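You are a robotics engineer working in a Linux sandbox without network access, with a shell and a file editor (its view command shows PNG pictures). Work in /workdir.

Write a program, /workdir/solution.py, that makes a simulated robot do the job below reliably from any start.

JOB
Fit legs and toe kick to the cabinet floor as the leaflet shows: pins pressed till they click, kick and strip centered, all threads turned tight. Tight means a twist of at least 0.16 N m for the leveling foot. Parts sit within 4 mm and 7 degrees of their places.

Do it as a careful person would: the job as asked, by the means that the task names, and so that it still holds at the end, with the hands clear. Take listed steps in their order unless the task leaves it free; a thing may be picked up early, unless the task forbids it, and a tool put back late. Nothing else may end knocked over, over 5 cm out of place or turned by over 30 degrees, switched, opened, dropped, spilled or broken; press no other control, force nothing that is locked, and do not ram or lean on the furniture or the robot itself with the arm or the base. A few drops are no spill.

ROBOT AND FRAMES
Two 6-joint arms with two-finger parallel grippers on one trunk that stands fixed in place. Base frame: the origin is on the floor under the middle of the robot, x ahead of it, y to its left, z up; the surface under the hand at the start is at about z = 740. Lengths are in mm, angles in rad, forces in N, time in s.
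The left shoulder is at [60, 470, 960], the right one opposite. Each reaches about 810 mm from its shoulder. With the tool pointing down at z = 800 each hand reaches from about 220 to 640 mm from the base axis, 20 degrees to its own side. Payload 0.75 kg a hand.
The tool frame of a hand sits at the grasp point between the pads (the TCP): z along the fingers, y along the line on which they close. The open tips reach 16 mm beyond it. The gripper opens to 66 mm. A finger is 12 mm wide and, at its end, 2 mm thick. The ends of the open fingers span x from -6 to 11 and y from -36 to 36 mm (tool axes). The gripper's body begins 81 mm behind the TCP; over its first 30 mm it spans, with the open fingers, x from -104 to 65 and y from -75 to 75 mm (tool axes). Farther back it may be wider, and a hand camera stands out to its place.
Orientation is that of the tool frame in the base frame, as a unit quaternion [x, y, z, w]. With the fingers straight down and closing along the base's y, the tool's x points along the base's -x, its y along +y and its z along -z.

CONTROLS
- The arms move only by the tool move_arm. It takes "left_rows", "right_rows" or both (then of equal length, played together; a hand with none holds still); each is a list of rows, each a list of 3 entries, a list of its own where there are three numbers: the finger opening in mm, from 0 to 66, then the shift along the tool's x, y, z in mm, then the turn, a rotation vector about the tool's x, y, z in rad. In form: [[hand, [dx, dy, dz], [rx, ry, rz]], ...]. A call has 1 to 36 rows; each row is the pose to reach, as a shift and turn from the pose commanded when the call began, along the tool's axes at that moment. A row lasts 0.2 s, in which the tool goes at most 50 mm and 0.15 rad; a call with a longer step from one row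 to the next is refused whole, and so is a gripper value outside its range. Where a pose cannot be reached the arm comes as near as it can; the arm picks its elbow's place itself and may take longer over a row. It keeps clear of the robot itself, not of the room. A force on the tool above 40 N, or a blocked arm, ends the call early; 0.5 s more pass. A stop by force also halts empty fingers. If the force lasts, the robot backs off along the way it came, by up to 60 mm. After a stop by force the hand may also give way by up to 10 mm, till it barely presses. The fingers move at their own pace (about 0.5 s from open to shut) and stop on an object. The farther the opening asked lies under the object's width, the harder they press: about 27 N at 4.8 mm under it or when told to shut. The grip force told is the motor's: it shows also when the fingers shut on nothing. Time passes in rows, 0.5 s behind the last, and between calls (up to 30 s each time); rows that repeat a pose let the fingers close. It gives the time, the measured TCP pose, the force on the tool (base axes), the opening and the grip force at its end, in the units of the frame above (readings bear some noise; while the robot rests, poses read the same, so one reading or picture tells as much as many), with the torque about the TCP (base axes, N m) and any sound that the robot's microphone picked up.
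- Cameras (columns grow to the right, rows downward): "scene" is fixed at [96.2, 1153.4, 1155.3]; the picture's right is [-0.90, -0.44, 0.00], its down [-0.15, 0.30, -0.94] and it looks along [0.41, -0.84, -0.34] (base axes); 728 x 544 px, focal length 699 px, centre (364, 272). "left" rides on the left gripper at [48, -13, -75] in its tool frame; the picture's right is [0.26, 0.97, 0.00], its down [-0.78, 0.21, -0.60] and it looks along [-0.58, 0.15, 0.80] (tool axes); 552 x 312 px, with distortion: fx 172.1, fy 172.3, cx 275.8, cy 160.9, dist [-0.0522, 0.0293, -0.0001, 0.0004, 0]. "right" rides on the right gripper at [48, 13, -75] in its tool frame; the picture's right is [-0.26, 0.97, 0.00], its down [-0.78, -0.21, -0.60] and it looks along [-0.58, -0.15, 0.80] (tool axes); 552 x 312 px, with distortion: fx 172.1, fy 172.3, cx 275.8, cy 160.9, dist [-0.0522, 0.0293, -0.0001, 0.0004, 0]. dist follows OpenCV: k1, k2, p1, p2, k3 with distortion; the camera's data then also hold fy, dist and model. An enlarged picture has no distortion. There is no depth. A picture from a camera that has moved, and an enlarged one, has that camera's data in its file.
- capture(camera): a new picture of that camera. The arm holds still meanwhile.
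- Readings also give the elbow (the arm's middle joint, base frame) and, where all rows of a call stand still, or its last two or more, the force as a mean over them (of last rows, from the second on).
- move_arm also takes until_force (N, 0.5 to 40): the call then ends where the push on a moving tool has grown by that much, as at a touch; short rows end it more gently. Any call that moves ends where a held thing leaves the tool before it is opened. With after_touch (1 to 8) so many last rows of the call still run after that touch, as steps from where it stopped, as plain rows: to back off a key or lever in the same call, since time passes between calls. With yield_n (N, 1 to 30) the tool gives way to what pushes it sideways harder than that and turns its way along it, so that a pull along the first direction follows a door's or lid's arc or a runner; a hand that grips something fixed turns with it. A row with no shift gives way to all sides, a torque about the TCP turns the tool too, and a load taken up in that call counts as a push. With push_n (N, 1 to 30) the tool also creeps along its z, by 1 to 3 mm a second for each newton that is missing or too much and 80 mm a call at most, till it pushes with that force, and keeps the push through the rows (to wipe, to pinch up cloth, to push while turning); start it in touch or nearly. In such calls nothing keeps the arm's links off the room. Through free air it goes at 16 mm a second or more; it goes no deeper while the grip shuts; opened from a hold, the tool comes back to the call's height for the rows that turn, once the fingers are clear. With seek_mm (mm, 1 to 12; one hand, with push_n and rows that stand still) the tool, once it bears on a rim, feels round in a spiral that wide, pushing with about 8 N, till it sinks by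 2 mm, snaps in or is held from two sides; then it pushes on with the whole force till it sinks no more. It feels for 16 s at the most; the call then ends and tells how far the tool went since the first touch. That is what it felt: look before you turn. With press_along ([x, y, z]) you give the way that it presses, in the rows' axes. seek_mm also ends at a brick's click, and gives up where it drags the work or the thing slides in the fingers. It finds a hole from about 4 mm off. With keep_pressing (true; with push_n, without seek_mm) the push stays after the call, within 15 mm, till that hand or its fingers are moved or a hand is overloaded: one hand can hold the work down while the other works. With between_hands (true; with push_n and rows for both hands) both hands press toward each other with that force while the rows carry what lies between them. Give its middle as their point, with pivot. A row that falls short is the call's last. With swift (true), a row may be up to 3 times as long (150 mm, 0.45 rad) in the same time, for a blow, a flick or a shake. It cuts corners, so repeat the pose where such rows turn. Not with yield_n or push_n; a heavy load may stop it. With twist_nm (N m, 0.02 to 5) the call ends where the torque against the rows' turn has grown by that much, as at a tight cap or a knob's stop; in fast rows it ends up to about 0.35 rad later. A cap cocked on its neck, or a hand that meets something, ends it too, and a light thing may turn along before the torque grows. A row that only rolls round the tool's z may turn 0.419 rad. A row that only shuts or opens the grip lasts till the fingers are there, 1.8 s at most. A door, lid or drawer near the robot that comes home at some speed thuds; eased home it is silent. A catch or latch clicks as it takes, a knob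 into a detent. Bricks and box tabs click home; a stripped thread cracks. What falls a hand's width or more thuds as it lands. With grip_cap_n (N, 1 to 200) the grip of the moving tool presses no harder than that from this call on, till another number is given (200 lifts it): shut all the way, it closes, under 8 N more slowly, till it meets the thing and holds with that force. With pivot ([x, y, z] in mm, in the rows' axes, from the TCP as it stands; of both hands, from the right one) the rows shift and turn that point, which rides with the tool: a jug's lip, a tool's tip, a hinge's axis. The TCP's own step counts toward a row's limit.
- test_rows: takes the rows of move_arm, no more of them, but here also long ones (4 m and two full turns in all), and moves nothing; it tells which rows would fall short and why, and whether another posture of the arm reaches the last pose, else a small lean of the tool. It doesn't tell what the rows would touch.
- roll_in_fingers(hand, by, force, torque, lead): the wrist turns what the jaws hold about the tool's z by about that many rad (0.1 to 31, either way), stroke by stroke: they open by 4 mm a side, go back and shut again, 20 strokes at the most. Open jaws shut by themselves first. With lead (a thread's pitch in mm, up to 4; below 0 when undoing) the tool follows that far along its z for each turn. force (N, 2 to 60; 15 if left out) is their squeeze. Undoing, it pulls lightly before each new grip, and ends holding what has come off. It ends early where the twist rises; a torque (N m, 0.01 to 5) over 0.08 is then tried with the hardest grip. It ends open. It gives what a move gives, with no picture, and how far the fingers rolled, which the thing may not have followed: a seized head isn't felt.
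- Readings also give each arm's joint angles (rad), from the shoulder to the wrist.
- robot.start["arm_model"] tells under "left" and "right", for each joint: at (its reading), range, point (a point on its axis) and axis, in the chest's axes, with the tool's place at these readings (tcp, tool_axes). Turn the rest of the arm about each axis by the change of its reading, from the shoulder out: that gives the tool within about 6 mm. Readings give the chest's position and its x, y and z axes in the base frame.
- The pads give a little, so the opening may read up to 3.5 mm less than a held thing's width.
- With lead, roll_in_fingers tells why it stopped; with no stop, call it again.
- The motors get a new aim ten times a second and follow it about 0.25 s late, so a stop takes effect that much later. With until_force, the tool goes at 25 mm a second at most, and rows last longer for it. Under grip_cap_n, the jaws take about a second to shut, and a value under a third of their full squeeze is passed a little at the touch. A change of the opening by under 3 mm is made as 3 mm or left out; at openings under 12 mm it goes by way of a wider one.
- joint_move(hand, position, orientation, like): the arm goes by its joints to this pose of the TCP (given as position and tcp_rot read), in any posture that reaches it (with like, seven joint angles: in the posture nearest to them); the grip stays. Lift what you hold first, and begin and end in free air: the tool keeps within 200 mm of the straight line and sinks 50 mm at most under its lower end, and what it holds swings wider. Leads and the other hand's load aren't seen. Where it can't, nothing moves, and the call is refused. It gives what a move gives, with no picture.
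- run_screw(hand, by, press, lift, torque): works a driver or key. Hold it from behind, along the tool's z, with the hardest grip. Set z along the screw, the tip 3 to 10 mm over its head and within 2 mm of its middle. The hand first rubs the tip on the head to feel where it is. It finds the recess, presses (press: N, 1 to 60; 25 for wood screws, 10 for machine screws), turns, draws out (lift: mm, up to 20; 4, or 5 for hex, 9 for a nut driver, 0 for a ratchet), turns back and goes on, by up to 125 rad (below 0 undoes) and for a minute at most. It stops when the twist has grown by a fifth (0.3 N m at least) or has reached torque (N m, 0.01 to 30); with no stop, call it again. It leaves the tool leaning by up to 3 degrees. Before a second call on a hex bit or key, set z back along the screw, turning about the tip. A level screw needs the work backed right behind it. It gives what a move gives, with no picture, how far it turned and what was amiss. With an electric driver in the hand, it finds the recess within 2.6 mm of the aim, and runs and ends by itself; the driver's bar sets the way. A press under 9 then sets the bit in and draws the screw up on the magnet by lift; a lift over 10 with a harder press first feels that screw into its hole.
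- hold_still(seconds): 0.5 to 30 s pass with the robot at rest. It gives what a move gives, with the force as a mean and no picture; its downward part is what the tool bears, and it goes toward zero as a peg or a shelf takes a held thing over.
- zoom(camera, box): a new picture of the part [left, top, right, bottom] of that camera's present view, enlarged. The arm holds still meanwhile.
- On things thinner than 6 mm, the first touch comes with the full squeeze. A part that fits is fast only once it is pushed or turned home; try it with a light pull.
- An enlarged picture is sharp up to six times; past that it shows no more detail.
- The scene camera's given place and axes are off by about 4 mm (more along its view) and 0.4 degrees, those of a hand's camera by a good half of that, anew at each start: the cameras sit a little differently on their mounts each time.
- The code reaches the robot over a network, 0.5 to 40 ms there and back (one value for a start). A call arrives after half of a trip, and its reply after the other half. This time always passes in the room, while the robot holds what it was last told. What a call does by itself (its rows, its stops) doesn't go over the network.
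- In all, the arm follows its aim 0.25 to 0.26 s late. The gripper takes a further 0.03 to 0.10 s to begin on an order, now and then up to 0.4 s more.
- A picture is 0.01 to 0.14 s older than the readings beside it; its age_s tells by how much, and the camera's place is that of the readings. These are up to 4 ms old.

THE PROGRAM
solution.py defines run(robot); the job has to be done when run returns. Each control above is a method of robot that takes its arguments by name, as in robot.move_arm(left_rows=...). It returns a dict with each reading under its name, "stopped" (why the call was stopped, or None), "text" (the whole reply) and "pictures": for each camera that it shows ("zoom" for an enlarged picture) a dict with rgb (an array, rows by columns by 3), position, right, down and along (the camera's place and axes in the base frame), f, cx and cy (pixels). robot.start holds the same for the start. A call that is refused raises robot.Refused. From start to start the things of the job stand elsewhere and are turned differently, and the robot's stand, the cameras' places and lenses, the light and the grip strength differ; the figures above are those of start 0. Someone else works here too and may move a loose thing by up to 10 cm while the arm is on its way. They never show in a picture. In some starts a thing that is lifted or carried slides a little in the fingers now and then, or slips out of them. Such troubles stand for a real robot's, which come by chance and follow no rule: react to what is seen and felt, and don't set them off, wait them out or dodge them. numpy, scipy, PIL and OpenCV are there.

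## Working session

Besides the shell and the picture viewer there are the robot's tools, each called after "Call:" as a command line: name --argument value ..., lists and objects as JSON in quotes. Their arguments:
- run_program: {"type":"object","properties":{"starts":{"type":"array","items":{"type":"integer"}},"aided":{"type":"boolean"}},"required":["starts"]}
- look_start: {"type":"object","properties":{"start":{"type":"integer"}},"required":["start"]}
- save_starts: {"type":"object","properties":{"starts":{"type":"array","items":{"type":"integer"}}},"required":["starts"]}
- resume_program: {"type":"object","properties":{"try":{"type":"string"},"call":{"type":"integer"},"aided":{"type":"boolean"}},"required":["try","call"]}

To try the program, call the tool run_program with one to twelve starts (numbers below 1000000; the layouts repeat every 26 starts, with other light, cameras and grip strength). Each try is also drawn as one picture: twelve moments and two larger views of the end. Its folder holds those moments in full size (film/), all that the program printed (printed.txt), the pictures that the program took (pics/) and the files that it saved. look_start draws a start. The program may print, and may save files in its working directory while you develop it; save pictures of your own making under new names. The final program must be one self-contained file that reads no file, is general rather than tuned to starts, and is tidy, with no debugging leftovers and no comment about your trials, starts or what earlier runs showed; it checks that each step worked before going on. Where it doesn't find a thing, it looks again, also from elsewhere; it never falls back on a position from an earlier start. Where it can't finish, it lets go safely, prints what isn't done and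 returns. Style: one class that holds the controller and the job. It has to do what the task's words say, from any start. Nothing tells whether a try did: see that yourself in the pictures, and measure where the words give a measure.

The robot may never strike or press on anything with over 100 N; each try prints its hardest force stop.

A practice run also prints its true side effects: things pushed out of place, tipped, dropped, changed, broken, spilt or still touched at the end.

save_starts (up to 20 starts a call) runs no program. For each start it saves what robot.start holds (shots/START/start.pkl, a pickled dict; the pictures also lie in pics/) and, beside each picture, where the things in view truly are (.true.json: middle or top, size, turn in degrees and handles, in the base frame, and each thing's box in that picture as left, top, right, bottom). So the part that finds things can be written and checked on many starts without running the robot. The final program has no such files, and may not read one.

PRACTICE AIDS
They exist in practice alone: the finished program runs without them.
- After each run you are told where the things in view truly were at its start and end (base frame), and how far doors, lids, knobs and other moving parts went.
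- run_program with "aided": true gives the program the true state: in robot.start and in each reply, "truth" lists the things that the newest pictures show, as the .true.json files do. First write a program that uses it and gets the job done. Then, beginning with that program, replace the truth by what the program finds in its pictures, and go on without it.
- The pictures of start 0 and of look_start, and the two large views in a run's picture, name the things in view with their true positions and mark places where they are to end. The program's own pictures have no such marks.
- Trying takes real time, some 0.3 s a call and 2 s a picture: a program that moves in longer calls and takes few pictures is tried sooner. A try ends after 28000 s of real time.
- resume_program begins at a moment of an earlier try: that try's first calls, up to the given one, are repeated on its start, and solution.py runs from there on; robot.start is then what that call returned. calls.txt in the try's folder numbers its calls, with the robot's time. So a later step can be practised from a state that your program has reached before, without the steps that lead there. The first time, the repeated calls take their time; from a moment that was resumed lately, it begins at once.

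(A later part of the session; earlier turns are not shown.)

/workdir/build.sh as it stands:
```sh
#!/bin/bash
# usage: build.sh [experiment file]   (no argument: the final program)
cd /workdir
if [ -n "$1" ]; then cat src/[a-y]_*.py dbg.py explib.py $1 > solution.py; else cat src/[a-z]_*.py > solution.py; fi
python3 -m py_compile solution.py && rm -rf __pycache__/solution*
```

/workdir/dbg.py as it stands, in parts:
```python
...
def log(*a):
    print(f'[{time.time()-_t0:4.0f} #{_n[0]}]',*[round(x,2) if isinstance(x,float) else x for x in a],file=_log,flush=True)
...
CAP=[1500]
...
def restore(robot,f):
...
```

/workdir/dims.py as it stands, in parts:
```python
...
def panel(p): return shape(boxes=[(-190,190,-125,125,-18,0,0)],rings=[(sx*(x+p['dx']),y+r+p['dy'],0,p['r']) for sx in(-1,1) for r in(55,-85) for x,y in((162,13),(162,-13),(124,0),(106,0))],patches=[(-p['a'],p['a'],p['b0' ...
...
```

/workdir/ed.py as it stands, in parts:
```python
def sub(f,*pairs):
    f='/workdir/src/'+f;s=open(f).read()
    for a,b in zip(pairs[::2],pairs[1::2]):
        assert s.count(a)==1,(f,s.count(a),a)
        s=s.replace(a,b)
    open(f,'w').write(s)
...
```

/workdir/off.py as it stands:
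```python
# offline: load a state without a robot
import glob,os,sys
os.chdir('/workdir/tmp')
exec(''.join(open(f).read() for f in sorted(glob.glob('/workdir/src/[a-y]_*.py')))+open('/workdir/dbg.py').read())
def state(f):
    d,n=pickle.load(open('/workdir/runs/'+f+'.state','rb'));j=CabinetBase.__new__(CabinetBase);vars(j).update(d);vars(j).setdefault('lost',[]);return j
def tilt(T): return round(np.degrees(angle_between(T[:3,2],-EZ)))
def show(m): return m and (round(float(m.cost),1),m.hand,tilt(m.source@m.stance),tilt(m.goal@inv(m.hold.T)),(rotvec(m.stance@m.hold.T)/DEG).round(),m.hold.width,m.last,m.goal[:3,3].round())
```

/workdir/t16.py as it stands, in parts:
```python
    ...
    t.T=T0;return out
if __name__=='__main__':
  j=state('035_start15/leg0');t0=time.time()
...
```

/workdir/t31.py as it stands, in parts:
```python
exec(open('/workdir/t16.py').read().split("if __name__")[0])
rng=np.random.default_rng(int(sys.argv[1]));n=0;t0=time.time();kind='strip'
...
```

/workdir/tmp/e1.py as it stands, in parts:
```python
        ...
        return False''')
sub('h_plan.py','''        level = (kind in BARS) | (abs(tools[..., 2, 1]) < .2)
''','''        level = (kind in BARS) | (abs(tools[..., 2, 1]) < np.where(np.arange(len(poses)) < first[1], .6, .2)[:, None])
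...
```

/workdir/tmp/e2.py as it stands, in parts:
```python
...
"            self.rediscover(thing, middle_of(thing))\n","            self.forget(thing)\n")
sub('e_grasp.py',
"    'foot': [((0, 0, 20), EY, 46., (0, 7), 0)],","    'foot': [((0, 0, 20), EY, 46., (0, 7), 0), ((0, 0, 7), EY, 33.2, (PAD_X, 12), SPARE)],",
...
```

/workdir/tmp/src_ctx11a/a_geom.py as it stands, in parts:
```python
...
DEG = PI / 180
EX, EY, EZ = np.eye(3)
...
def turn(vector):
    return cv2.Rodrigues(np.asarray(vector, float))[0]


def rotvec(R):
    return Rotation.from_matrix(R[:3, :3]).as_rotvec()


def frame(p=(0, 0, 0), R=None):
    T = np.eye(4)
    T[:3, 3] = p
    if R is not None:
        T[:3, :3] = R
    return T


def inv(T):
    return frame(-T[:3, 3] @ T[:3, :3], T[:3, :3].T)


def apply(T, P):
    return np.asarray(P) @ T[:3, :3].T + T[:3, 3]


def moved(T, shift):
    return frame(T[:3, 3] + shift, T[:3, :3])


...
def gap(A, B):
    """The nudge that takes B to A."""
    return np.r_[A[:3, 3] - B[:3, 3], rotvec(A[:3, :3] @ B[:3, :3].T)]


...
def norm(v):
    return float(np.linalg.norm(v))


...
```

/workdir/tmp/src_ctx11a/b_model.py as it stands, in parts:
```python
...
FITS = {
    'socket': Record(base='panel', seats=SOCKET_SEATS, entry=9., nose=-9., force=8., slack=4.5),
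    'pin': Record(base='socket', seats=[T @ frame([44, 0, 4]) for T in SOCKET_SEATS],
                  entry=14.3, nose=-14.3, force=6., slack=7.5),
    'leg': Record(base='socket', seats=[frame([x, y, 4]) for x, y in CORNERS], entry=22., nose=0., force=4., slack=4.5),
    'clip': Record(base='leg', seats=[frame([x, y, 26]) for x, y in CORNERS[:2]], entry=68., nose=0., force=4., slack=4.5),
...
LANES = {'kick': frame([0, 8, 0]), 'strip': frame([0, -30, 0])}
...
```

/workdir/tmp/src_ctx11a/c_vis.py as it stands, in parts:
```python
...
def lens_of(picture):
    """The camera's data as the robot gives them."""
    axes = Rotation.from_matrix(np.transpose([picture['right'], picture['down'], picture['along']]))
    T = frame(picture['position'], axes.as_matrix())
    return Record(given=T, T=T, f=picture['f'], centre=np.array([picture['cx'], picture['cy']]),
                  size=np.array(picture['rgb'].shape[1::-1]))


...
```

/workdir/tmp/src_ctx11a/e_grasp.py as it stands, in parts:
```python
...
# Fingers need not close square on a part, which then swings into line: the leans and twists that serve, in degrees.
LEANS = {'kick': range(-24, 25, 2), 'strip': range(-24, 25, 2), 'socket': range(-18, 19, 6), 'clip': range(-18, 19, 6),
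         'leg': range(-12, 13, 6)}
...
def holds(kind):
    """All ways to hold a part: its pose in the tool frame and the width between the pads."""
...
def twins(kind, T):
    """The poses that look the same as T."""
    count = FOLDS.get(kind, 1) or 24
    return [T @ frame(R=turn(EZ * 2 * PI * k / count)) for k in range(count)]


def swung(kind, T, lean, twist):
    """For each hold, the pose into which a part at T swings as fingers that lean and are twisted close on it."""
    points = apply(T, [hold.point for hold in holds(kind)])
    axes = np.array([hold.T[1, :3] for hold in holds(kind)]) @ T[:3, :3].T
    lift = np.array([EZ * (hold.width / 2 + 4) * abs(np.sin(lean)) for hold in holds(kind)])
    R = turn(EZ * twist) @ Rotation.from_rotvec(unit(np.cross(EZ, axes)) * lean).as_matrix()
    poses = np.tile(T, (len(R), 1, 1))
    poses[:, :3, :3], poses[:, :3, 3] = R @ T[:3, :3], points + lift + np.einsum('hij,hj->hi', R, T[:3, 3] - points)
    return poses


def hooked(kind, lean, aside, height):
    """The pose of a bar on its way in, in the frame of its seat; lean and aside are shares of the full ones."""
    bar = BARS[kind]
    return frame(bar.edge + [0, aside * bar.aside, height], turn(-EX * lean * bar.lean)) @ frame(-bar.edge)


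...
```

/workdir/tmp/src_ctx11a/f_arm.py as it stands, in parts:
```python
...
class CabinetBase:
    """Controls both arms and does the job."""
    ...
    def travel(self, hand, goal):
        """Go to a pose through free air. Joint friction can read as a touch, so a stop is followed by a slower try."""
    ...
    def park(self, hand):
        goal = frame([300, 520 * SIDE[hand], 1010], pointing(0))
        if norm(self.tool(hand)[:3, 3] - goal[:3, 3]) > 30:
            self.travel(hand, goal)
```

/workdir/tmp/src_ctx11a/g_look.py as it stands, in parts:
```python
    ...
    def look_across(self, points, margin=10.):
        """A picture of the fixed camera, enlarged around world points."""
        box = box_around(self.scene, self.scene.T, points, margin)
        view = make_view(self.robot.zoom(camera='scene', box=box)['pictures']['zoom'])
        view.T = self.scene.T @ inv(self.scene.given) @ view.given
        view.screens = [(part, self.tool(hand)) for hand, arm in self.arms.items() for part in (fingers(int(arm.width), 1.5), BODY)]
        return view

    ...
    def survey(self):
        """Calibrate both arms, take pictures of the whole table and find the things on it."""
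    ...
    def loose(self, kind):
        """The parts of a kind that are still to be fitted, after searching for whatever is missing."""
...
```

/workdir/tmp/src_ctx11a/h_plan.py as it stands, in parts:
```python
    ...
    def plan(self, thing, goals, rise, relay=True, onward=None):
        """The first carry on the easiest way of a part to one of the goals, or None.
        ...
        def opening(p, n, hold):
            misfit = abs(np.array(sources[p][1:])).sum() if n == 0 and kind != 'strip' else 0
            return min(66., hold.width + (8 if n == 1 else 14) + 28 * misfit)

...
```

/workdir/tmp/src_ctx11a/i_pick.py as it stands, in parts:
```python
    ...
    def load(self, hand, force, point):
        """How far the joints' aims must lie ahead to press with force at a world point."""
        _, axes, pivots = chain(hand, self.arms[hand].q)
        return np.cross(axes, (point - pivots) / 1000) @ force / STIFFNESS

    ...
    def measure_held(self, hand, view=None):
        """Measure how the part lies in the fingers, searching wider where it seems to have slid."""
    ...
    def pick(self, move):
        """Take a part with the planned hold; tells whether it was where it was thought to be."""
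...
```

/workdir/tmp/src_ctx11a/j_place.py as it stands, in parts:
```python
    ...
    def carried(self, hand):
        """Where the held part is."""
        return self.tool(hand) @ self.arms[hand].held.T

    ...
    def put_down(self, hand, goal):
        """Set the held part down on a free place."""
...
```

View /workdir/tmp/m.jpg

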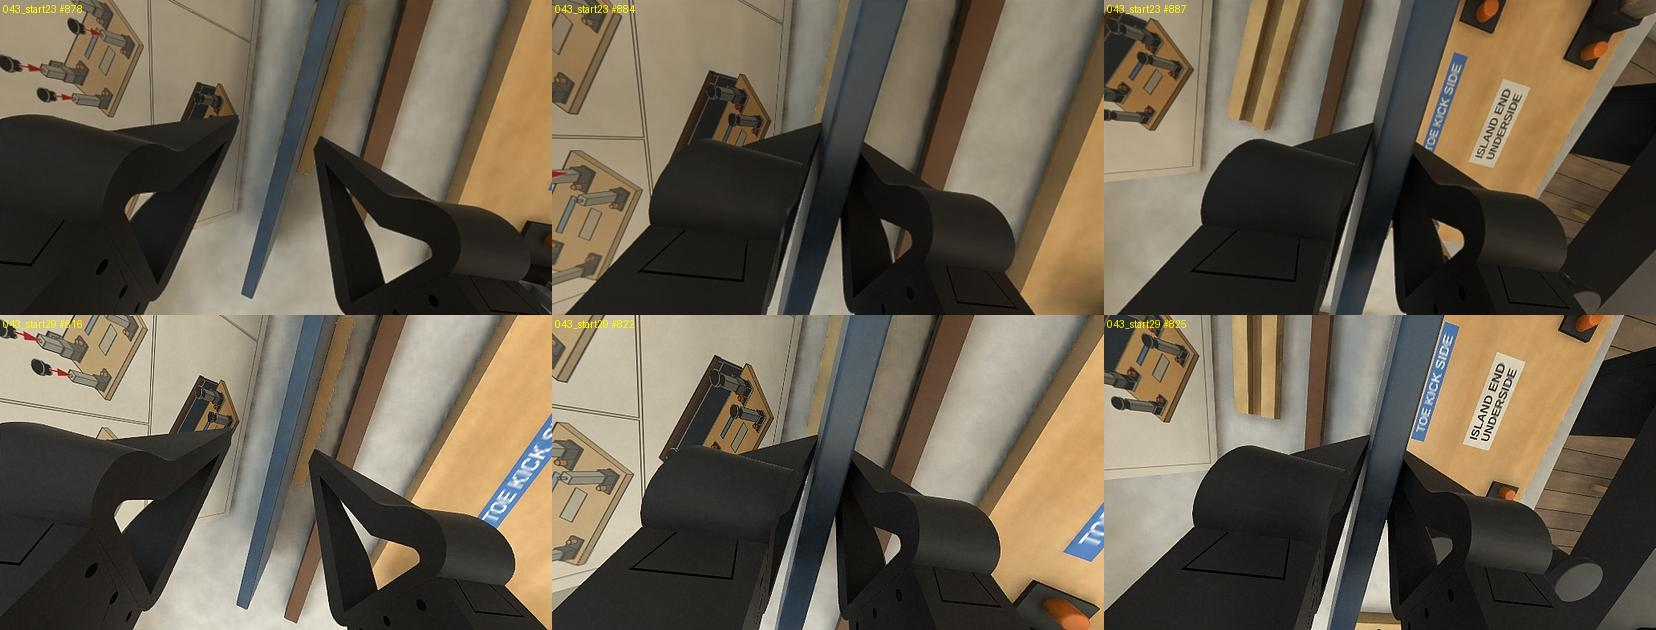

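View /workdir/runs/043_start23/film.png

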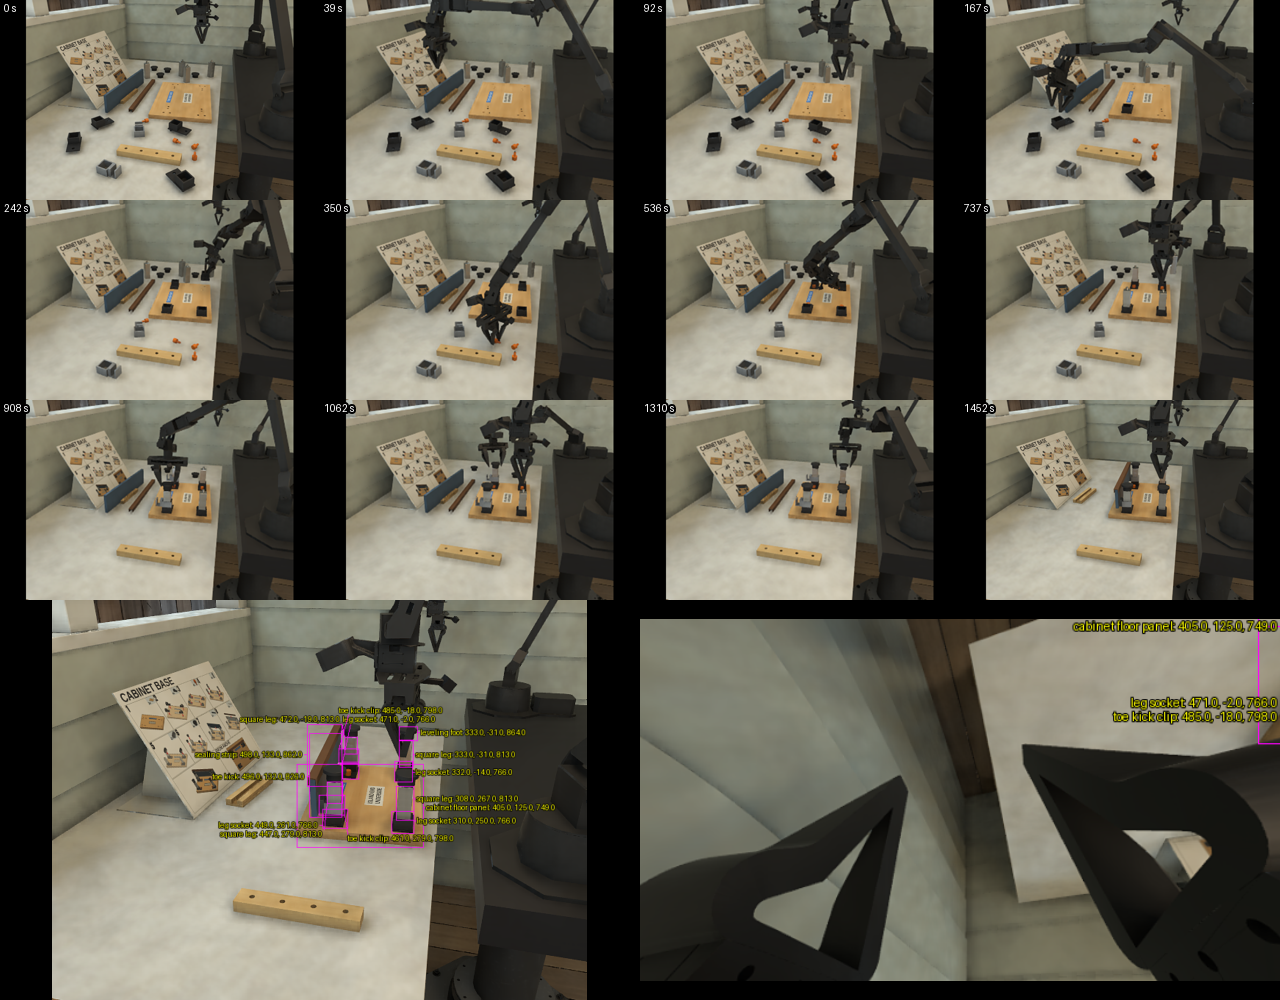

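```bash
cd /workdir; cat > t34.py <<'E'
exec(open('/workdir/t16.py').read().split("if __name__")[0])
def kick_plan(j,relay=False):
    k=[t for t in j.things if t.kind=='kick'][0];place=FITS['kick'].seats[0];start=place@hooked('kick',1,1,24.8)
    return j.plan(k,twins('kick',j.panel.T@start),35,relay,j.panel.T@place@inv(j.panel.T@start))
def desc(m): return m and '%.0f%s lean%d z%d x%d op%d%s'%(m.cost,m.hand[0],round(norm(rotvec(m.stance@m.hold.T))/DEG),m.hold.point[2],m.hold.point[0],m.opening,'' if m.last else '+')
def put(j,x,y,yaw):
    k=[t for t in j.things if t.kind=='kick'][0]
    D=frame([x,y,746],turn(EZ*yaw*DEG))@inv(k.T)
    for t in j.things:
        if t.kind in('kick','stand','leaflet'): t.T=D@t.T
if __name__=='__main__':
  for x in (660,675,690,705,720):
    row=[]
    for y,yaw in ((30,80),(30,100),(70,80),(70,100),(130,80),(200,90)):
        j=state('043_start25/foot3');put(j,x,y,yaw)
        s=[t for t in j.things if t.kind=='strip'][0];s.T=j.panel.T@LANES['strip']
        row.append(desc(kick_plan(j) or kick_plan(j,True)))
    print(x,' | '.join(map(str,row)),flush=True)
E
time python3 t34.py; cat ed.py
```

```text
660 None | 31l lean22 z63 x40 op36 | None | 21l lean22 z45 x40 op36 | 20l lean20 z45 x40 op35 | 8l lean10 z35 x20 op30
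675 None | 38l lean24 z63 x40 op37+ | None | 28l lean20 z63 x40 op35 | 31l lean24 z63 x40 op37 | 11l lean14 z35 x20 op32
690 None | None | None | 35l lean22 z63 x40 op36+ | None | 17l lean18 z45 x40 op34
705 None | None | None | None | None | 21l lean22 z45 x40 op36
720 None | None | None | None | None | None
def sub(f,*pairs):
    f='/workdir/src/'+f;s=open(f).read()
    for a,b in zip(pairs[::2],pairs[1::2]):
        assert s.count(a)==1,(f,s.count(a),a)
        s=s.replace(a,b)
    open(f,'w').write(s)
def between(f,a,b):
    s=open('/workdir/src/'+f).read();i=s.index(a);return s[i:s.index(b,i)] if b else s[i:]
def swap(f,a,b,new):
    sub(f,between(f,a,b),new)
real	0m10.601s
user	0m14.096s
sys	0m0.372s
```

```bash
cd /workdir; python3 - <<'E'
from ed import *
sub('e_grasp.py',"LEANS = {'kick': range(-24, 25, 2),","LEANS = {'kick': range(-40, 41, 2),")
sub('h_plan.py',"""            misfit = abs(np.array(sources[p][1:])).sum() if n == 0 and kind != 'strip' else 0
            return min(66., hold.width + (8 if n == 1 else 14) + 28 * misfit)""","""            misfit = abs(np.array(sources[p][1:])).sum() if n == 0 else 0
            return min(66., hold.width + (8 if n == 1 else 14) + {'kick': 70, 'strip': 0}.get(kind, 28) * misfit)""")
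E
time python3 t34.py
```

```text
660 41l lean38 z45 x40 op66 | 31l lean22 z63 x40 op52 | 29l lean30 z45 x40 op62 | 21l lean22 z45 x40 op52 | 17l lean22 z35 x20 op52 | 8l lean10 z35 x20 op38
675 None | 39l lean30 z63 x40 op62 | 38l lean36 z45 x40 op66 | 27l lean28 z45 x40 op60 | 23l lean28 z35 x20 op60 | 11l lean14 z35 x20 op43
690 None | 51l lean38 z63 x40 op66 | 52l lean40 z63 x40 op66 | 34l lean26 z63 x-40 op57 | 30l lean30 z45 x40 op62 | 15l lean20 z35 x20 op50
705 None | None | None | 42l lean32 z63 x40 op65 | 38l lean36 z45 x40 op66 | 19l lean24 z35 x20 op55
720 None | None | None | 58l lean40 z63 x40 op66+ | None | 26l lean30 z35 x20 op62
real	0m11.155s
user	0m12.636s
sys	0m0.448s
```

```bash
cd /workdir; cat explib.py; cat exp.py; cat dbg.py; ls runs/*/survey.state | tr '\n' ' '
```

```text
def rest_of(j,skip=()):
    try:
        for kind,way in FITS.items():
            for slot in range(len(way.seats)):
                if (kind,slot) not in j.fitted and (kind,slot) not in skip and kind not in skip: j.complete(kind,slot)
    except j.mishaps as e: print('Stopped',e)
    for h in SIDE: j.park(h)
_tw=CabinetBase.twist
def _t(j,h):
    r=_tw(j,h)
    if sys._getframe(1).f_code.co_name=='wring': log('  wring',float(r),j.arms[h].width,j.arms[h].reply[h+'_grasp_force'])
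    return r
CabinetBase.twist=_t
def fresh(robot,run='032'):
    for f in glob.glob('/workdir/shots/*/start.pkl'):
        s=pickle.load(open(f,'rb'))
        if norm(np.array(s['left_position'])-robot.start['left_position'])<.5 and norm(np.array(s['right_position'])-robot.start['right_position'])<.5:
            n=f.split('/')[-2];break
    j=restore(robot,'%s_start%s/survey'%('032' if int(n)<13 else '035',n));j.n=int(n);j.busy=None;_n[0]=0;SHOW[0]=1
    for a in j.arms.values(): a.synced=False;a.command=a.read;a.trim*=0;a.opening=66.
    return j
def shot(j,name,cam='scene'):
    cv2.imwrite(name+'.png',np.asarray(j.robot.capture(camera=cam)['pictures'][cam]['rgb'],np.uint8)[...,::-1])

def keep_views(views,name):
    pickle.dump([{k:(v.raw if k=='rgb' else x) for k,x in vars(v).items() if k not in('raw','token')} for v in views],open(name+'.views','wb'))
_sw=CabinetBase.sweep
def _sweep(j,hand,spots):
    v=_sw(j,hand,spots)
    if sys._getframe(1).f_code.co_name!='survey': keep_views(v,'sweep%04d'%_n[0]);save(j,'sweep%04d'%_n[0])
    return v
CabinetBase.sweep=_sweep
logged('make_room',lambda j,t:log('MAKE ROOM',t.kind))
logged('search',None,lambda j,r,*a:log('SEARCH',r.score,r.worth,*((middle_of(r),r.T[2,:3]) if r.score else ())))
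logged('doubt',lambda j,t:log('DOUBT',t.kind,middle_of(t)))
CAP[0]=1400
def run(robot): CabinetBase(Count(robot)).work()


import sys, pickle, time, os, traceback, glob
np.set_printoptions(suppress=True,precision=1,linewidth=220)
_t0=time.time();_log=open('log.txt','a');_n=[0]
def log(*a):
    print(f'[{time.time()-_t0:4.0f} #{_n[0]}]',*[round(x,2) if isinstance(x,float) else x for x in a],file=_log,flush=True)
def slim(v): return dict(rgb=np.clip(v.raw,0,255).astype(np.uint8),f=v.f,cx=v.centre[0]+.5,cy=v.centre[1]+.5,T=v.T,tool=v.tool,hand=v.hand,q=v.q,width=v.width)
_mv=make_view
def make_view(p):
    v=_mv(p);v.raw=p['rgb'];v.n=_n[0];return v
CAP=[1500]
class Count:
    def __init__(s,r): s._r=r
    def __getattr__(s,k):
        a=getattr(s._r,k)
        if k in('start','Refused'): return a
        def f(**kw):
            if _n[0]>CAP[0]: log('CAP');print('call cap');raise SystemExit
            _n[0]+=1;r=a(**kw)
            if k not in('zoom','capture'):
                t=r['text'];extra=[l for l in t.split('\n') if not l.startswith(('left_','right_','chest','clock','left joints','right joints','stops so far'))]
                if extra: log('TEXT',k,' | '.join(extra)[:400])
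                print(_n[0],k,{a:b for a,b in kw.items() if 'rows' not in a},r.get('clock'),r['stopped'],' | '.join(extra)[:700],file=open('replies.txt','a'))
            return r
        return f
def g6(A,B): return gap(A,B)*[1,1,1,57.3,57.3,57.3]
def save(j,name):
    pickle.dump(({k:v for k,v in vars(j).items() if k not in('robot','mishaps') and not callable(v)},_n[0]),open(f'{name}.state','wb'));log('STATE',name)
def restore(robot,f):
    d,n=pickle.load(open('/workdir/runs/'+f+'.state','rb'));j=CabinetBase.__new__(CabinetBase);vars(j).update(d);j.robot=Count(robot);_n[0]=n;j.mishaps=(Trouble,ValueError,LookupError,robot.Refused)
    if not hasattr(j,'clicks'):
        j.clicks=0;j.fitted={(t.kind,t.slot):t for t in j.things if hasattr(t,'slot')}
        for (k,s),t in j.fitted.items(): t.T=j.panel.T@FITS[k].seats[s]
        for a in j.arms.values():
            a.synced=True
            if a.held: a.held.score=0;a.held.hold.pinch=apply(a.held.hold.T,a.held.hold.point)
    if not hasattr(j,'vacant'): j.vacant=[]
    for k,v in (('lost',[]),('strayed',set()),('clock',0),('deadline',1e9),('busy',None)): vars(j).setdefault(k,v)
    c=j.clicks;j.note(robot.start);j.clicks=c
    if not hasattr(j,'scene'): j.scene=lens_of(pickle.load(open('/workdir/shots/'+f.split('start')[1].split('/')[0]+'/start.pkl','rb'))['pictures']['scene'])
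    return j
def overlay(view,items,name,screens=()):
    im=(255*(np.clip(view.rgb,0,255)/255)**.6).astype(np.uint8);im=cv2.resize(im,None,fx=1.5,fy=1.5,interpolation=cv2.INTER_CUBIC)
    for s,T,col in items:
        P=visible_edges(view,s,T,screens)[0]
        for (u,v) in (project(view,P)[0]+.5)*1.5-.5: cv2.circle(im,(int(u*16),int(v*16)),12,col,-1,cv2.LINE_AA,4)
    os.makedirs('ov',exist_ok=True);cv2.imwrite(f'ov/{view.n:04d}_{name}.jpg',im[...,::-1])
_fit=fit;SHOW=[False]
def fit(s,T0,prior,views,screens=(),blur=4.,start=None):
    r=_fit(s,T0,prior,views,screens,blur,start)
    if SHOW[0] and len(views)==1 and hasattr(views[0],'n') and sys._getframe(1).f_code.co_name not in('agree','find_near','<genexpr>','sight_panel') and sys._getframe(2).f_code.co_name!='<genexpr>':
        if SHOW[0]>1: pickle.dump((_n[0],[k for k in SHAPES if SHAPES[k] is s],T0,prior,dict(rgb=views[0].raw,f=views[0].f,cx=views[0].centre[0]+.5,cy=views[0].centre[1]+.5),views[0].T,views[0].screens,screens,blur,r.T),open('fits.pkl','ab'))
        k=[k for k in SHAPES if SHAPES[k] is s];k=k[0] if k else 'x'
        overlay(views[0],[(s,T0,(255,0,0)),(s,r.T,(0,255,0))],k,screens);log('  fit',k,float(r.score),int(r.seen),g6(r.T,T0),'sd',np.round(np.sqrt(np.diag(r.cov))*[1,1,1,57.3,57.3,57.3]*10).astype(int))
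    return r
def traced(name,show=lambda a,r:r):
    f=getattr(CabinetBase,name)
    def g(self,*a,**k):
        r=f(self,*a,**k);safe(lambda:log(name,*show(self,a,r)));return r
    setattr(CabinetBase,name,g)
traced('settle',lambda j,a,r:(r,'trim',(j.arms[a[0]].trim*1e3).round()))
traced('rediscover',lambda j,a,r:(a[0].kind,middle_of(a[0])))
_send=CabinetBase.send
def _s(self,hand,poses,**o):
    r=_send(self,hand,poses,**o);a=self.arms[hand]
    pickle.dump((_n[0],hand,[inverse(hand,p) for p in poses],a.q,a.force,a.torque,r,bool(o)),open('moves.pkl','ab'));return r
CabinetBase.send=_s

def safe(f,*a):
    try: f(*a)
    except Exception as e: log('LOGGING FAILED',repr(e))
def logged(name,pre=None,post=None):
    f=getattr(CabinetBase,name)
    def g(self,*a,**k):
        if pre: safe(pre,self,*a)
        try: r=f(self,*a,**k)
        except Exception as e:
            if not hasattr(e,'told'): e.told=1;log('TROUBLE',repr(e),' < '.join(f'{x.name}:{x.lineno}' for x in traceback.extract_tb(e.__traceback__)[::-1] if x.name!='g'))
            raise
        if post: safe(post,self,r,*a)
        return r
    setattr(CabinetBase,name,g)
def _tilt(T): return int(round(np.degrees(angle_between(T[:3,2],-EZ))))
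logged('pick',lambda j,m:log('PICK',m.thing.kind,middle_of(m.thing).round(),m.hand,'cost',float(m.cost),'last',m.last,'tilt',_tilt(m.source@m.stance),_tilt(m.goal@inv(m.hold.T)),'swing',(rotvec(m.stance@m.hold.T)/DEG).round(),'w',m.hold.width,'to',m.goal[:3,3].round()))
logged('peck',None,lambda j,r,h,seat,entry,nose,aside:log('  peck',r,aside[:2],apply(inv(seat)@j.carried(h),nose)-nose-entry*EZ))
logged('sink',None,lambda j,r,h,seat,level,f:log('  sink',level,float(r),g6(j.carried(h),seat),j.arms[h].force))
logged('trace',None,lambda j,r,h,P,*a:log('  trace',len(P),g6(j.tool(h),P[-1]),'twist',float(j.arms[h].torque@j.tool(h)[:3,2]),'F',j.arms[h].force))
logged('sight_bar',None,lambda j,r,b:log('BAR',r,g6(inv(j.panel.T)@b.T,FITS[b.kind].seats[0])))
logged('shift',None,lambda j,r,h,seat,l:log('  shift',g6(inv(seat)@j.carried(h),frame(EZ*l))))
logged('stroke_for',None,lambda j,r,*a:log('stroke',r[0],len(r[1]),_tilt(r[1][0])))
logged('follow_panel',lambda j,h:log('follow_panel',j.panel.T[:3,3]),lambda j,r,h:log('  ->',j.panel.T[:3,3],heading(j.panel.T)/DEG))
logged('recover',lambda j:log('RECOVER',[(h,a.width,bool(a.held)) for h,a in j.arms.items()]))
def _sv(j,r):
    import resource
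    log('THINGS',' '.join('%s:%.2f'%(t.kind,t.score) for t in j.things if hasattr(t,'score')),'MB',resource.getrusage(resource.RUSAGE_SELF).ru_maxrss//1024);save(j,'survey');SHOW[0]=1
logged('survey',None,_sv)
logged('complete',lambda j,k,s:log('STEP',k,s),lambda j,r,k,s:(log('DONE',k,s,'clock',j.arms['left'].reply['clock']),save(j,k+str(s))))
for _k in('insert','press','tighten','centre','park'): logged(_k)
logged('push',None,lambda j,r,h,tool,pt,*a:log('  push',r,j.clicks,g6(j.tool(h),tool)[:3],j.arms[h].force))
logged('lay_aside',lambda j,h:log('ASIDE',j.arms[h].held.thing.kind))
runs/013_start0/survey.state runs/013_start10/survey.state runs/013_start2/survey.state runs/013_start5/survey.state runs/027_start10/survey.state runs/027_start3/survey.state runs/027_start9/survey.state runs/030_start0/survey.state runs/030_start1/survey.state runs/030_start10/survey.state runs/030_start2/survey.state runs/030_start3/survey.state runs/030_start5/survey.state runs/030_start7/survey.state runs/030_start9/survey.state runs/032_start0/survey.state runs/032_start1/survey.state runs/032_start10/survey.state runs/032_start2/survey.state runs/032_start3/survey.state runs/032_start4/survey.state runs/032_start5/survey.state runs/032_start6/survey.state runs/032_start7/survey.state runs/032_start9/survey.state runs/035_start13/survey.state runs/035_start14/survey.state runs/035_start15/survey.state runs/035_start16/survey.state runs/035_start17/survey.state runs/035_start18/survey.state runs/035_start19/survey.state runs/035_start20/survey.state runs/035_start21/survey.state runs/035_start22/survey.state runs/038_start11/survey.state runs/038_start12/survey.state runs/038_start13/survey.state runs/038_start14/survey.state runs/038_start20/survey.state runs/038_start21/survey.state runs/038_start22/survey.state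 runs/038_start43/survey.state runs/038_start44/survey.state runs/038_start8/survey.state runs/039_start11/survey.state runs/039_start12/survey.state runs/039_start13/survey.state runs/039_start14/survey.state runs/039_start20/survey.state runs/039_start21/survey.state runs/039_start22/survey.state runs/039_start43/survey.state runs/039_start44/survey.state runs/039_start8/survey.state runs/042_start11/survey.state runs/042_start8/survey.state runs/043_start23/survey.state runs/043_start24/survey.state runs/043_start25/survey.state runs/043_start26/survey.state runs/043_start29/survey.state runs/043_start30/survey.state runs/043_start33/survey.state runs/043_start35/survey.state runs/043_start36/survey.state runs/043_start41/survey.state 
```

```bash
cd /workdir; python3 - <<'E'
from ed import *
sub('e_grasp.py',"""    points = apply(T, [hold.point for hold in holds(kind)])
""","""    points = apply(T, [hold.point for hold in holds(kind)])
    if kind == 'kick':
        points[:, 2] = T[2, 3] + 35
""")
E
sed -i 's/row.append(desc(kick_plan(j) or kick_plan(j,True)))/row.append(desc(kick_plan(j,True)))/' t34.py; time python3 t34.py; cat > t35.py <<'E'
exec(open('/workdir/t34.py').read().split("if __name__=='__main__':\n  for x")[0])
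for f in ['043_start%d'%n for n in (23,24,25,26,29,30,33,35,36,41)]+['039_start%d'%n for n in (11,12,13,14,20,21,22,43,44,8)]:
    try: j=state(f+'/foot3')
    except Exception as e: print(f,'-');continue
    s=[t for t in j.things if t.kind=='strip'][0];s.T=j.panel.T@LANES['strip']
    k=[t for t in j.things if t.kind=='kick'][0]
    print(f,k.T[:2,3].round(),desc(kick_plan(j)),'|',desc(kick_plan(j,True)),flush=True)
E
python3 t35.py
```

```text
660 37l lean30 z63 x40 op62 | 28l lean20 z63 x40 op50 | 27l lean28 z45 x40 op60 | 19l lean20 z45 x40 op50 | 17l lean22 z35 x20 op52 | 8l lean10 z35 x20 op38
675 45l lean36 z63 x40 op66 | 33l lean24 z63 x40 op55 | 35l lean34 z45 x40 op66 | 25l lean26 z45 x40 op57 | 23l lean24 z45 x40 op55 | 11l lean14 z35 x20 op43
690 None | 40l lean26 z63 x40 op57+ | 42l lean34 z63 x40 op66 | 30l lean22 z63 x40 op52 | 29l lean30 z45 x40 op62 | 15l lean20 z35 x20 op50
705 None | 50l lean34 z63 x-40 op66+ | 51l lean40 z63 x40 op66 | 36l lean28 z63 x40 op60 | 35l lean34 z45 x40 op66 | 19l lean24 z35 x20 op55
720 None | None | None | 44l lean34 z63 x40 op66 | 44l lean34 z63 x40 op66 | 25l lean26 z45 x40 op57
043_start23 [675. 149.] 17l lean22 z35 x20 op52 | 17l lean22 z35 x20 op52
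043_start24 [652. 194.] 6l lean8 z35 x20 op35 | 6l lean8 z35 x20 op35
043_start25 [688.  70.] 40l lean32 z63 x40 op65 | 40l lean32 z63 x40 op65
043_start26 [651. 127.] 9l lean12 z35 x20 op40 | 9l lean12 z35 x20 op40
043_start29 [657.  90.] 18l lean20 z45 x40 op50 | 18l lean20 z45 x40 op50
043_start30 [626. 226.] 3l lean6 z35 x0 op33 | 3l lean6 z35 x0 op33
043_start33 [588. 146.] 2l lean0 z35 x20 op26 | 2l lean0 z35 x20 op26
043_start35 [662. 151.] 14l lean18 z35 x20 op47 | 14l lean18 z35 x20 op47
043_start36 [610. 172.] 4l lean8 z35 x0 op35 | 4l lean8 z35 x0 op35
043_start41 [646. 125.] 11l lean16 z35 x20 op45 | 11l lean16 z35 x20 op45
039_start11 [665. 192.] 8l lean12 z35 x20 op40 | 8l lean12 z35 x20 op40
039_start12 [594.  44.] 10l lean14 z35 x20 op43 | 10l lean14 z35 x20 op43
039_start13 [598. 425.] 1l lean0 z35 x0 op26 | 1l lean0 z35 x0 op26
039_start14 -
039_start20 [691. 201.] 13l lean18 z35 x20 op47 | 13l lean18 z35 x20 op47
039_start21 [673. 206.] 8l lean12 z35 x20 op40 | 8l lean12 z35 x20 op40
039_start22 [651. 103.] 13l lean18 z35 x20 op47 | 13l lean18 z35 x20 op47
039_start43 [676. 116.] 19l lean18 z45 x20 op47 | 19l lean18 z45 x20 op47
039_start44 [647.  69.] 19l lean20 z45 x40 op50 | 19l lean20 z45 x40 op50
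039_start8 -
real	0m12.588s
user	0m17.373s
sys	0m0.656s
```

```bash
cd /workdir; cp exp.py tmp/exp_whole.py; cat > exp.py <<'E'
CASES={'043_start25':(None,45),'039_start14':(None,45),'043_start23':(34,35),'043_start29':(40,45),'039_start43':(32,63),'043_start35':(30,35)}
_sf=CabinetBase.set_fingers
def across(j):
    st=[t for t in j.things if t.kind=='stand'][0];j.look_across(apply(st.T,[[-100,-50,0],[100,50,0],[100,-50,130],[-100,50,130]]),5)
def _f(j,h,o,**k):
    if o==0 and j.arms[h].held: across(j)
    _sf(j,h,o,**k)
    if o==0 and j.arms[h].held: log('SHUT',j.arms[h].width,j.arms[h].force);across(j)
CabinetBase.set_fingers=_f
def run(robot):
    best=None
    for f in CASES:
        d,n=pickle.load(open('/workdir/runs/'+f+'/survey.state','rb'))
        e=norm(d['scene'].given-lens_of(robot.start['pictures']['scene']).given)+norm(d['arms']['left'].given_mount-inv(CabinetBase(robot).arms['left'].read)@lens_of(robot.start['pictures']['left']).given)
        if best is None or e<best[0]: best=e,f
    f=best[1];log('case',best);j=restore(robot,f+'/survey');j.busy=None;_n[0]=0;SHOW[0]=1;CAP[0]=90
    for a in j.arms.values(): a.synced=False;a.command=a.read;a.trim*=0;a.opening=66.
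    lean,z=CASES[f];keep=LEANS['kick']
    if lean: LEANS['kick']=[-lean,lean]
    for h in holds('kick'): h.price=abs(h.point[0])/30+(0 if h.point[2]==z else 100)
    k=j.loose('kick')[0];place=FITS['kick'].seats[0];start=place@hooked('kick',1,1,24.8)
    j.park('left');j.park('right')
    m=j.plan(k,twins('kick',j.panel.T@start),35,False)
    try:
        log(j.pick(m));across(j);hand=m.hand;held=j.arms[hand].held
        log('DEPTH',apply(inv(held.T),held.hold.pinch),held.hold.point)
        j.travel(hand,moved(m.goal,EZ*60)@inv(held.T));across(j);j.measure_held(hand)
        log('DEPTH',apply(inv(held.T),held.hold.pinch),held.hold.point)
        goals=twins('kick',j.panel.T@LANES['kick']);j.put_down(hand,min(goals,key=lambda T:norm(gap(T,j.carried(hand))[3:])))
    except j.mishaps as e: print('trouble',e);across(j)
    across(j)
E
./build.sh exp.py && echo ok
```

```text
ok
```

Call:
run_program --starts '[25,14,23,29,43,35]'

```text
start 25: the program ran to its end; ended at 39 s after 30 calls; force stops 1, the hardest at 40 N; side effects: none; picture: runs/044_start25/film.png
truly, at the start (base frame, mm): cabinet floor panel middle [426.0, 111.0, 749.0], turned -89.0 degrees; leg socket middle [345.0, 359.0, 757.0], turned 168.0 degrees; square leg middle [392.0, -188.0, 791.0], turned -76.0 degrees; leg socket middle [339.0, 450.0, 757.0], turned -11.0 degrees; square leg middle [497.0, -149.0, 791.0], turned -33.0 degrees; leg socket middle [464.0, 341.0, 757.0], turned -3.0 degrees; square leg middle [410.0, -412.0, 791.0], turned 82.0 degrees; leg socket middle [438.0, 435.0, 757.0], turned -87.0 degrees; square leg middle [373.0, -299.0, 791.0], turned -12.0 degrees; toe kick clip middle [681.0, 364.0, 754.0], turned 166.0 degrees; toe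 kick clip middle [562.0, 591.0, 754.0], turned 132.0 degrees; toe kick middle [679.0, 74.0, 786.0], turned -99.0 degrees; sealing strip middle [594.0, 143.0, 748.0], turned -93.0 degrees; locking pin middle [272.0, 529.0, 748.0], turned 101.0 degrees; leveling foot middle [454.0, -268.0, 752.0], turned 17.0 degrees; locking pin middle [295.0, 619.0, 748.0], turned -91.0 degrees
truly, at the end (base frame, mm): cabinet floor panel middle [426.0, 111.0, 749.0], turned -89.0 degrees; leg socket middle [345.0, 359.0, 757.0], turned 168.0 degrees; square leg middle [392.0, -188.0, 791.0], turned -76.0 degrees; leg socket middle [339.0, 450.0, 757.0], turned -11.0 degrees; square leg middle [497.0, -149.0, 791.0], turned -33.0 degrees; leg socket middle [464.0, 341.0, 757.0], turned -3.0 degrees; square leg middle [410.0, -412.0, 791.0], turned 82.0 degrees; leg socket middle [438.0, 435.0, 757.0], turned -87.0 degrees; square leg middle [373.0, -299.0, 791.0], turned -12.0 degrees; toe kick clip middle [681.0, 364.0, 754.0], turned 166.0 degrees; toe kick clip middle [562.0, 591.0, 754.0], turned 132.0 degrees; toe kick middle [434.0, 110.0, 798.0], turned -89.0 degrees; sealing strip middle [594.0, 143.0, 748.0], turned -93.0 degrees; locking pin middle [272.0, 529.0, 748.0], turned 101.0 degrees; leveling foot middle [454.0, -268.0, 752.0], turned 17.0 degrees; locking pin middle [295.0, 619.0, 748.0], turned -91.0 degrees

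start 14: the program ran to its end; ended at 36 s after 28 calls; force stops 1, the hardest at 40 N; side effects: none; picture: runs/044_start14/film.png
truly, at the start (base frame, mm): cabinet floor panel middle [419.0, 79.0, 749.0], turned -87.0 degrees; leg socket middle [315.0, 352.0, 757.0], turned 24.0 degrees; square leg middle [491.0, -255.0, 791.0], turned 29.0 degrees; leg socket middle [299.0, 457.0, 757.0], turned -1.0 degrees; square leg middle [375.0, -243.0, 791.0], turned -15.0 degrees; leg socket middle [585.0, 386.0, 757.0], turned -76.0 degrees; square leg middle [444.0, -178.0, 791.0], turned -34.0 degrees; leg socket middle [503.0, 344.0, 757.0], turned -118.0 degrees; square leg middle [400.0, -318.0, 791.0], turned -121.0 degrees; toe kick clip middle [743.0, 366.0, 754.0], turned -138.0 degrees; toe kick clip middle [639.0, 512.0, 754.0], turned -89.0 degrees; toe kick middle [686.0, 69.0, 786.0], turned -81.0 degrees; sealing strip middle [586.0, 116.0, 748.0], turned -87.0 degrees; locking pin middle [420.0, 461.0, 748.0], turned 78.0 degrees; leveling foot middle [480.0, -360.0, 752.0], turned 113.0 degrees; locking pin middle [517.0, 596.0, 748.0], turned -72.0 degrees
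truly, at the end (base frame, mm): cabinet floor panel middle [419.0, 79.0, 749.0], turned -87.0 degrees; leg socket middle [315.0, 352.0, 757.0], turned 24.0 degrees; square leg middle [491.0, -255.0, 791.0], turned 29.0 degrees; leg socket middle [299.0, 457.0, 757.0], turned -1.0 degrees; square leg middle [375.0, -243.0, 791.0], turned -15.0 degrees; leg socket middle [585.0, 386.0, 757.0], turned -76.0 degrees; square leg middle [444.0, -178.0, 791.0], turned -34.0 degrees; leg socket middle [503.0, 344.0, 757.0], turned -118.0 degrees; square leg middle [400.0, -318.0, 791.0], turned -121.0 degrees; toe kick clip middle [743.0, 366.0, 754.0], turned -138.0 degrees; toe kick clip middle [639.0, 512.0, 754.0], turned -89.0 degrees; toe kick middle [427.0, 75.0, 798.0], turned -88.0 degrees; sealing strip middle [586.0, 116.0, 748.0], turned -87.0 degrees; locking pin middle [420.0, 461.0, 748.0], turned 78.0 degrees; leveling foot middle [480.0, -360.0, 752.0], turned 113.0 degrees; locking pin middle [517.0, 596.0, 748.0], turned -72.0 degrees

start 23: the program ran to its end; ended at 33 s after 27 calls; force stops 0; side effects: none; picture: runs/044_start23/film.png
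truly, at the start (base frame, mm): cabinet floor panel middle [404.0, 126.0, 749.0], turned -85.0 degrees; leg socket middle [374.0, 396.0, 757.0], turned 160.0 degrees; square leg middle [427.0, -126.0, 791.0], turned 36.0 degrees; leg socket middle [328.0, 649.0, 757.0], turned -42.0 degrees; square leg middle [303.0, -254.0, 791.0], turned -40.0 degrees; leg socket middle [666.0, 423.0, 757.0], turned -125.0 degrees; square leg middle [660.0, -136.0, 791.0], turned -144.0 degrees; leg socket middle [694.0, 574.0, 757.0], turned 116.0 degrees; square leg middle [470.0, -221.0, 791.0], turned -36.0 degrees; toe kick clip middle [529.0, 660.0, 754.0], turned 77.0 degrees; toe kick clip middle [516.0, 436.0, 754.0], turned -159.0 degrees; toe kick middle [674.0, 147.0, 786.0], turned -96.0 degrees; sealing strip middle [604.0, 104.0, 748.0], turned -89.0 degrees; locking pin middle [517.0, 363.0, 748.0], turned -136.0 degrees; leveling foot middle [659.0, -291.0, 752.0], turned 152.0 degrees; locking pin middle [306.0, 480.0, 748.0], turned 58.0 degrees
truly, at the end (base frame, mm): cabinet floor panel middle [404.0, 126.0, 749.0], turned -85.0 degrees; leg socket middle [374.0, 396.0, 757.0], turned 160.0 degrees; square leg middle [427.0, -126.0, 791.0], turned 36.0 degrees; leg socket middle [328.0, 649.0, 757.0], turned -42.0 degrees; square leg middle [303.0, -254.0, 791.0], turned -40.0 degrees; leg socket middle [666.0, 423.0, 757.0], turned -125.0 degrees; square leg middle [660.0, -136.0, 791.0], turned -144.0 degrees; leg socket middle [694.0, 574.0, 757.0], turned 116.0 degrees; square leg middle [470.0, -221.0, 791.0], turned -36.0 degrees; toe kick clip middle [529.0, 660.0, 754.0], turned 77.0 degrees; toe kick clip middle [516.0, 436.0, 754.0], turned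 -159.0 degrees; toe kick middle [412.0, 126.0, 798.0], turned -85.0 degrees; sealing strip middle [604.0, 104.0, 748.0], turned -89.0 degrees; locking pin middle [517.0, 363.0, 748.0], turned -136.0 degrees; leveling foot middle [659.0, -291.0, 752.0], turned 152.0 degrees; locking pin middle [306.0, 480.0, 748.0], turned 58.0 degrees

start 29: the program ran to its end; ended at 33 s after 27 calls; force stops 0; side effects: none; picture: runs/044_start29/film.png
truly, at the start (base frame, mm): cabinet floor panel middle [408.0, 102.0, 749.0], turned -94.0 degrees; leg socket middle [307.0, 358.0, 757.0], turned -12.0 degrees; square leg middle [315.0, -163.0, 791.0], turned -155.0 degrees; leg socket middle [344.0, 426.0, 757.0], turned 1.0 degrees; square leg middle [510.0, -146.0, 791.0], turned 163.0 degrees; leg socket middle [487.0, 373.0, 757.0], turned -37.0 degrees; square leg middle [504.0, -284.0, 791.0], turned -51.0 degrees; leg socket middle [463.0, 632.0, 757.0], turned 22.0 degrees; square leg middle [298.0, -260.0, 791.0], turned -24.0 degrees; toe kick clip middle [679.0, 465.0, 754.0], turned 158.0 degrees; toe kick clip middle [724.0, 341.0, 754.0], turned -5.0 degrees; toe kick middle [660.0, 89.0, 786.0], turned -91.0 degrees; sealing strip middle [607.0, 170.0, 748.0], turned -90.0 degrees; locking pin middle [578.0, 636.0, 748.0], turned -171.0 degrees; leveling foot middle [439.0, -429.0, 752.0], turned -22.0 degrees; locking pin middle [447.0, 478.0, 748.0], turned -154.0 degrees
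truly, at the end (base frame, mm): cabinet floor panel middle [408.0, 102.0, 749.0], turned -94.0 degrees; leg socket middle [307.0, 358.0, 757.0], turned -12.0 degrees; square leg middle [315.0, -163.0, 791.0], turned -155.0 degrees; leg socket middle [344.0, 426.0, 757.0], turned 1.0 degrees; square leg middle [510.0, -146.0, 791.0], turned 163.0 degrees; leg socket middle [487.0, 373.0, 757.0], turned -37.0 degrees; square leg middle [504.0, -284.0, 791.0], turned -51.0 degrees; leg socket middle [463.0, 632.0, 757.0], turned 22.0 degrees; square leg middle [298.0, -260.0, 791.0], turned -24.0 degrees; toe kick clip middle [679.0, 465.0, 754.0], turned 158.0 degrees; toe kick clip middle [724.0, 341.0, 754.0], turned -5.0 degrees; toe kick middle [412.0, 102.0, 798.0], turned -94.0 degrees; sealing strip middle [607.0, 170.0, 748.0], turned -90.0 degrees; locking pin middle [578.0, 636.0, 748.0], turned -171.0 degrees; leveling foot middle [439.0, -429.0, 752.0], turned -22.0 degrees; locking pin middle [447.0, 478.0, 748.0], turned -154.0 degrees

start 43: the program ran to its end; ended at 31 s after 26 calls; force stops 0; side effects: none; picture: runs/044_start43/film.png
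truly, at the start (base frame, mm): cabinet floor panel middle [411.0, 80.0, 749.0], turned -93.0 degrees; leg socket middle [329.0, 366.0, 757.0], turned 4.0 degrees; square leg middle [675.0, -138.0, 791.0], turned -1.0 degrees; leg socket middle [320.0, 612.0, 757.0], turned 24.0 degrees; square leg middle [283.0, -148.0, 791.0], turned 89.0 degrees; leg socket middle [566.0, 623.0, 757.0], turned -33.0 degrees; square leg middle [450.0, -217.0, 791.0], turned 122.0 degrees; leg socket middle [577.0, 342.0, 757.0], turned -161.0 degrees; square leg middle [524.0, -245.0, 791.0], turned 90.0 degrees; toe kick clip middle [720.0, 409.0, 754.0], turned -118.0 degrees; toe kick clip middle [440.0, 393.0, 754.0], turned -163.0 degrees; toe kick middle [675.0, 125.0, 786.0], turned -80.0 degrees; sealing strip middle [585.0, 102.0, 748.0], turned -89.0 degrees; locking pin middle [506.0, 395.0, 748.0], turned 20.0 degrees; leveling foot middle [312.0, -212.0, 752.0], turned -157.0 degrees; locking pin middle [626.0, 521.0, 748.0], turned -159.0 degrees
truly, at the end (base frame, mm): cabinet floor panel middle [411.0, 80.0, 749.0], turned -93.0 degrees; leg socket middle [329.0, 366.0, 757.0], turned 4.0 degrees; square leg middle [675.0, -138.0, 791.0], turned -1.0 degrees; leg socket middle [320.0, 612.0, 757.0], turned 24.0 degrees; square leg middle [283.0, -148.0, 791.0], turned 89.0 degrees; leg socket middle [566.0, 623.0, 757.0], turned -33.0 degrees; square leg middle [450.0, -217.0, 791.0], turned 122.0 degrees; leg socket middle [577.0, 342.0, 757.0], turned -161.0 degrees; square leg middle [524.0, -245.0, 791.0], turned 90.0 degrees; toe kick clip middle [720.0, 409.0, 754.0], turned -118.0 degrees; toe kick clip middle [440.0, 393.0, 754.0], turned -163.0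 degrees; toe kick middle [420.0, 82.0, 798.0], turned -94.0 degrees; sealing strip middle [585.0, 102.0, 748.0], turned -89.0 degrees; locking pin middle [506.0, 395.0, 748.0], turned 20.0 degrees; leveling foot middle [312.0, -212.0, 752.0], turned -157.0 degrees; locking pin middle [626.0, 521.0, 748.0], turned -159.0 degrees

start 35: the program ran to its end; ended at 32 s after 27 calls; force stops 0; side effects: none; picture: runs/044_start35/film.png
truly, at the start (base frame, mm): cabinet floor panel middle [403.0, 156.0, 749.0], turned -89.0 degrees; leg socket middle [305.0, 434.0, 757.0], turned -15.0 degrees; square leg middle [558.0, -119.0, 791.0], turned -73.0 degrees; leg socket middle [324.0, 732.0, 757.0], turned -77.0 degrees; square leg middle [537.0, -301.0, 791.0], turned -61.0 degrees; leg socket middle [663.0, 492.0, 757.0], turned 25.0 degrees; square leg middle [374.0, -107.0, 791.0], turned 158.0 degrees; leg socket middle [497.0, 501.0, 757.0], turned 0.0 degrees; square leg middle [586.0, -51.0, 791.0], turned 122.0 degrees; toe kick clip middle [401.0, 517.0, 754.0], turned 110.0 degrees; toe kick clip middle [542.0, 687.0, 754.0], turned -15.0 degrees; toe kick middle [659.0, 150.0, 786.0], turned -97.0 degrees; sealing strip middle [571.0, 181.0, 748.0], turned -87.0 degrees; locking pin middle [317.0, 629.0, 748.0], turned 178.0 degrees; leveling foot middle [406.0, -310.0, 752.0], turned 83.0 degrees; locking pin middle [293.0, 574.0, 748.0], turned 133.0 degrees
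truly, at the end (base frame, mm): cabinet floor panel middle [403.0, 156.0, 749.0], turned -89.0 degrees; leg socket middle [305.0, 434.0, 757.0], turned -15.0 degrees; square leg middle [558.0, -119.0, 791.0], turned -73.0 degrees; leg socket middle [324.0, 732.0, 757.0], turned -77.0 degrees; square leg middle [537.0, -301.0, 791.0], turned -61.0 degrees; leg socket middle [663.0, 492.0, 757.0], turned 25.0 degrees; square leg middle [374.0, -107.0, 791.0], turned 158.0 degrees; leg socket middle [497.0, 501.0, 757.0], turned 0.0 degrees; square leg middle [586.0, -51.0, 791.0], turned 122.0 degrees; toe kick clip middle [401.0, 517.0, 754.0], turned 110.0 degrees; toe kick clip middle [542.0, 687.0, 754.0], turned -15.0 degrees; toe kick middle [412.0, 158.0, 798.0], turned -89.0 degrees; sealing strip middle [571.0, 181.0, 748.0], turned -87.0 degrees; locking pin middle [317.0, 629.0, 748.0], turned 178.0 degrees; leveling foot middle [406.0, -310.0, 752.0], turned 83.0 degrees; locking pin middle [293.0, 574.0, 748.0], turned 133.0 degrees
```

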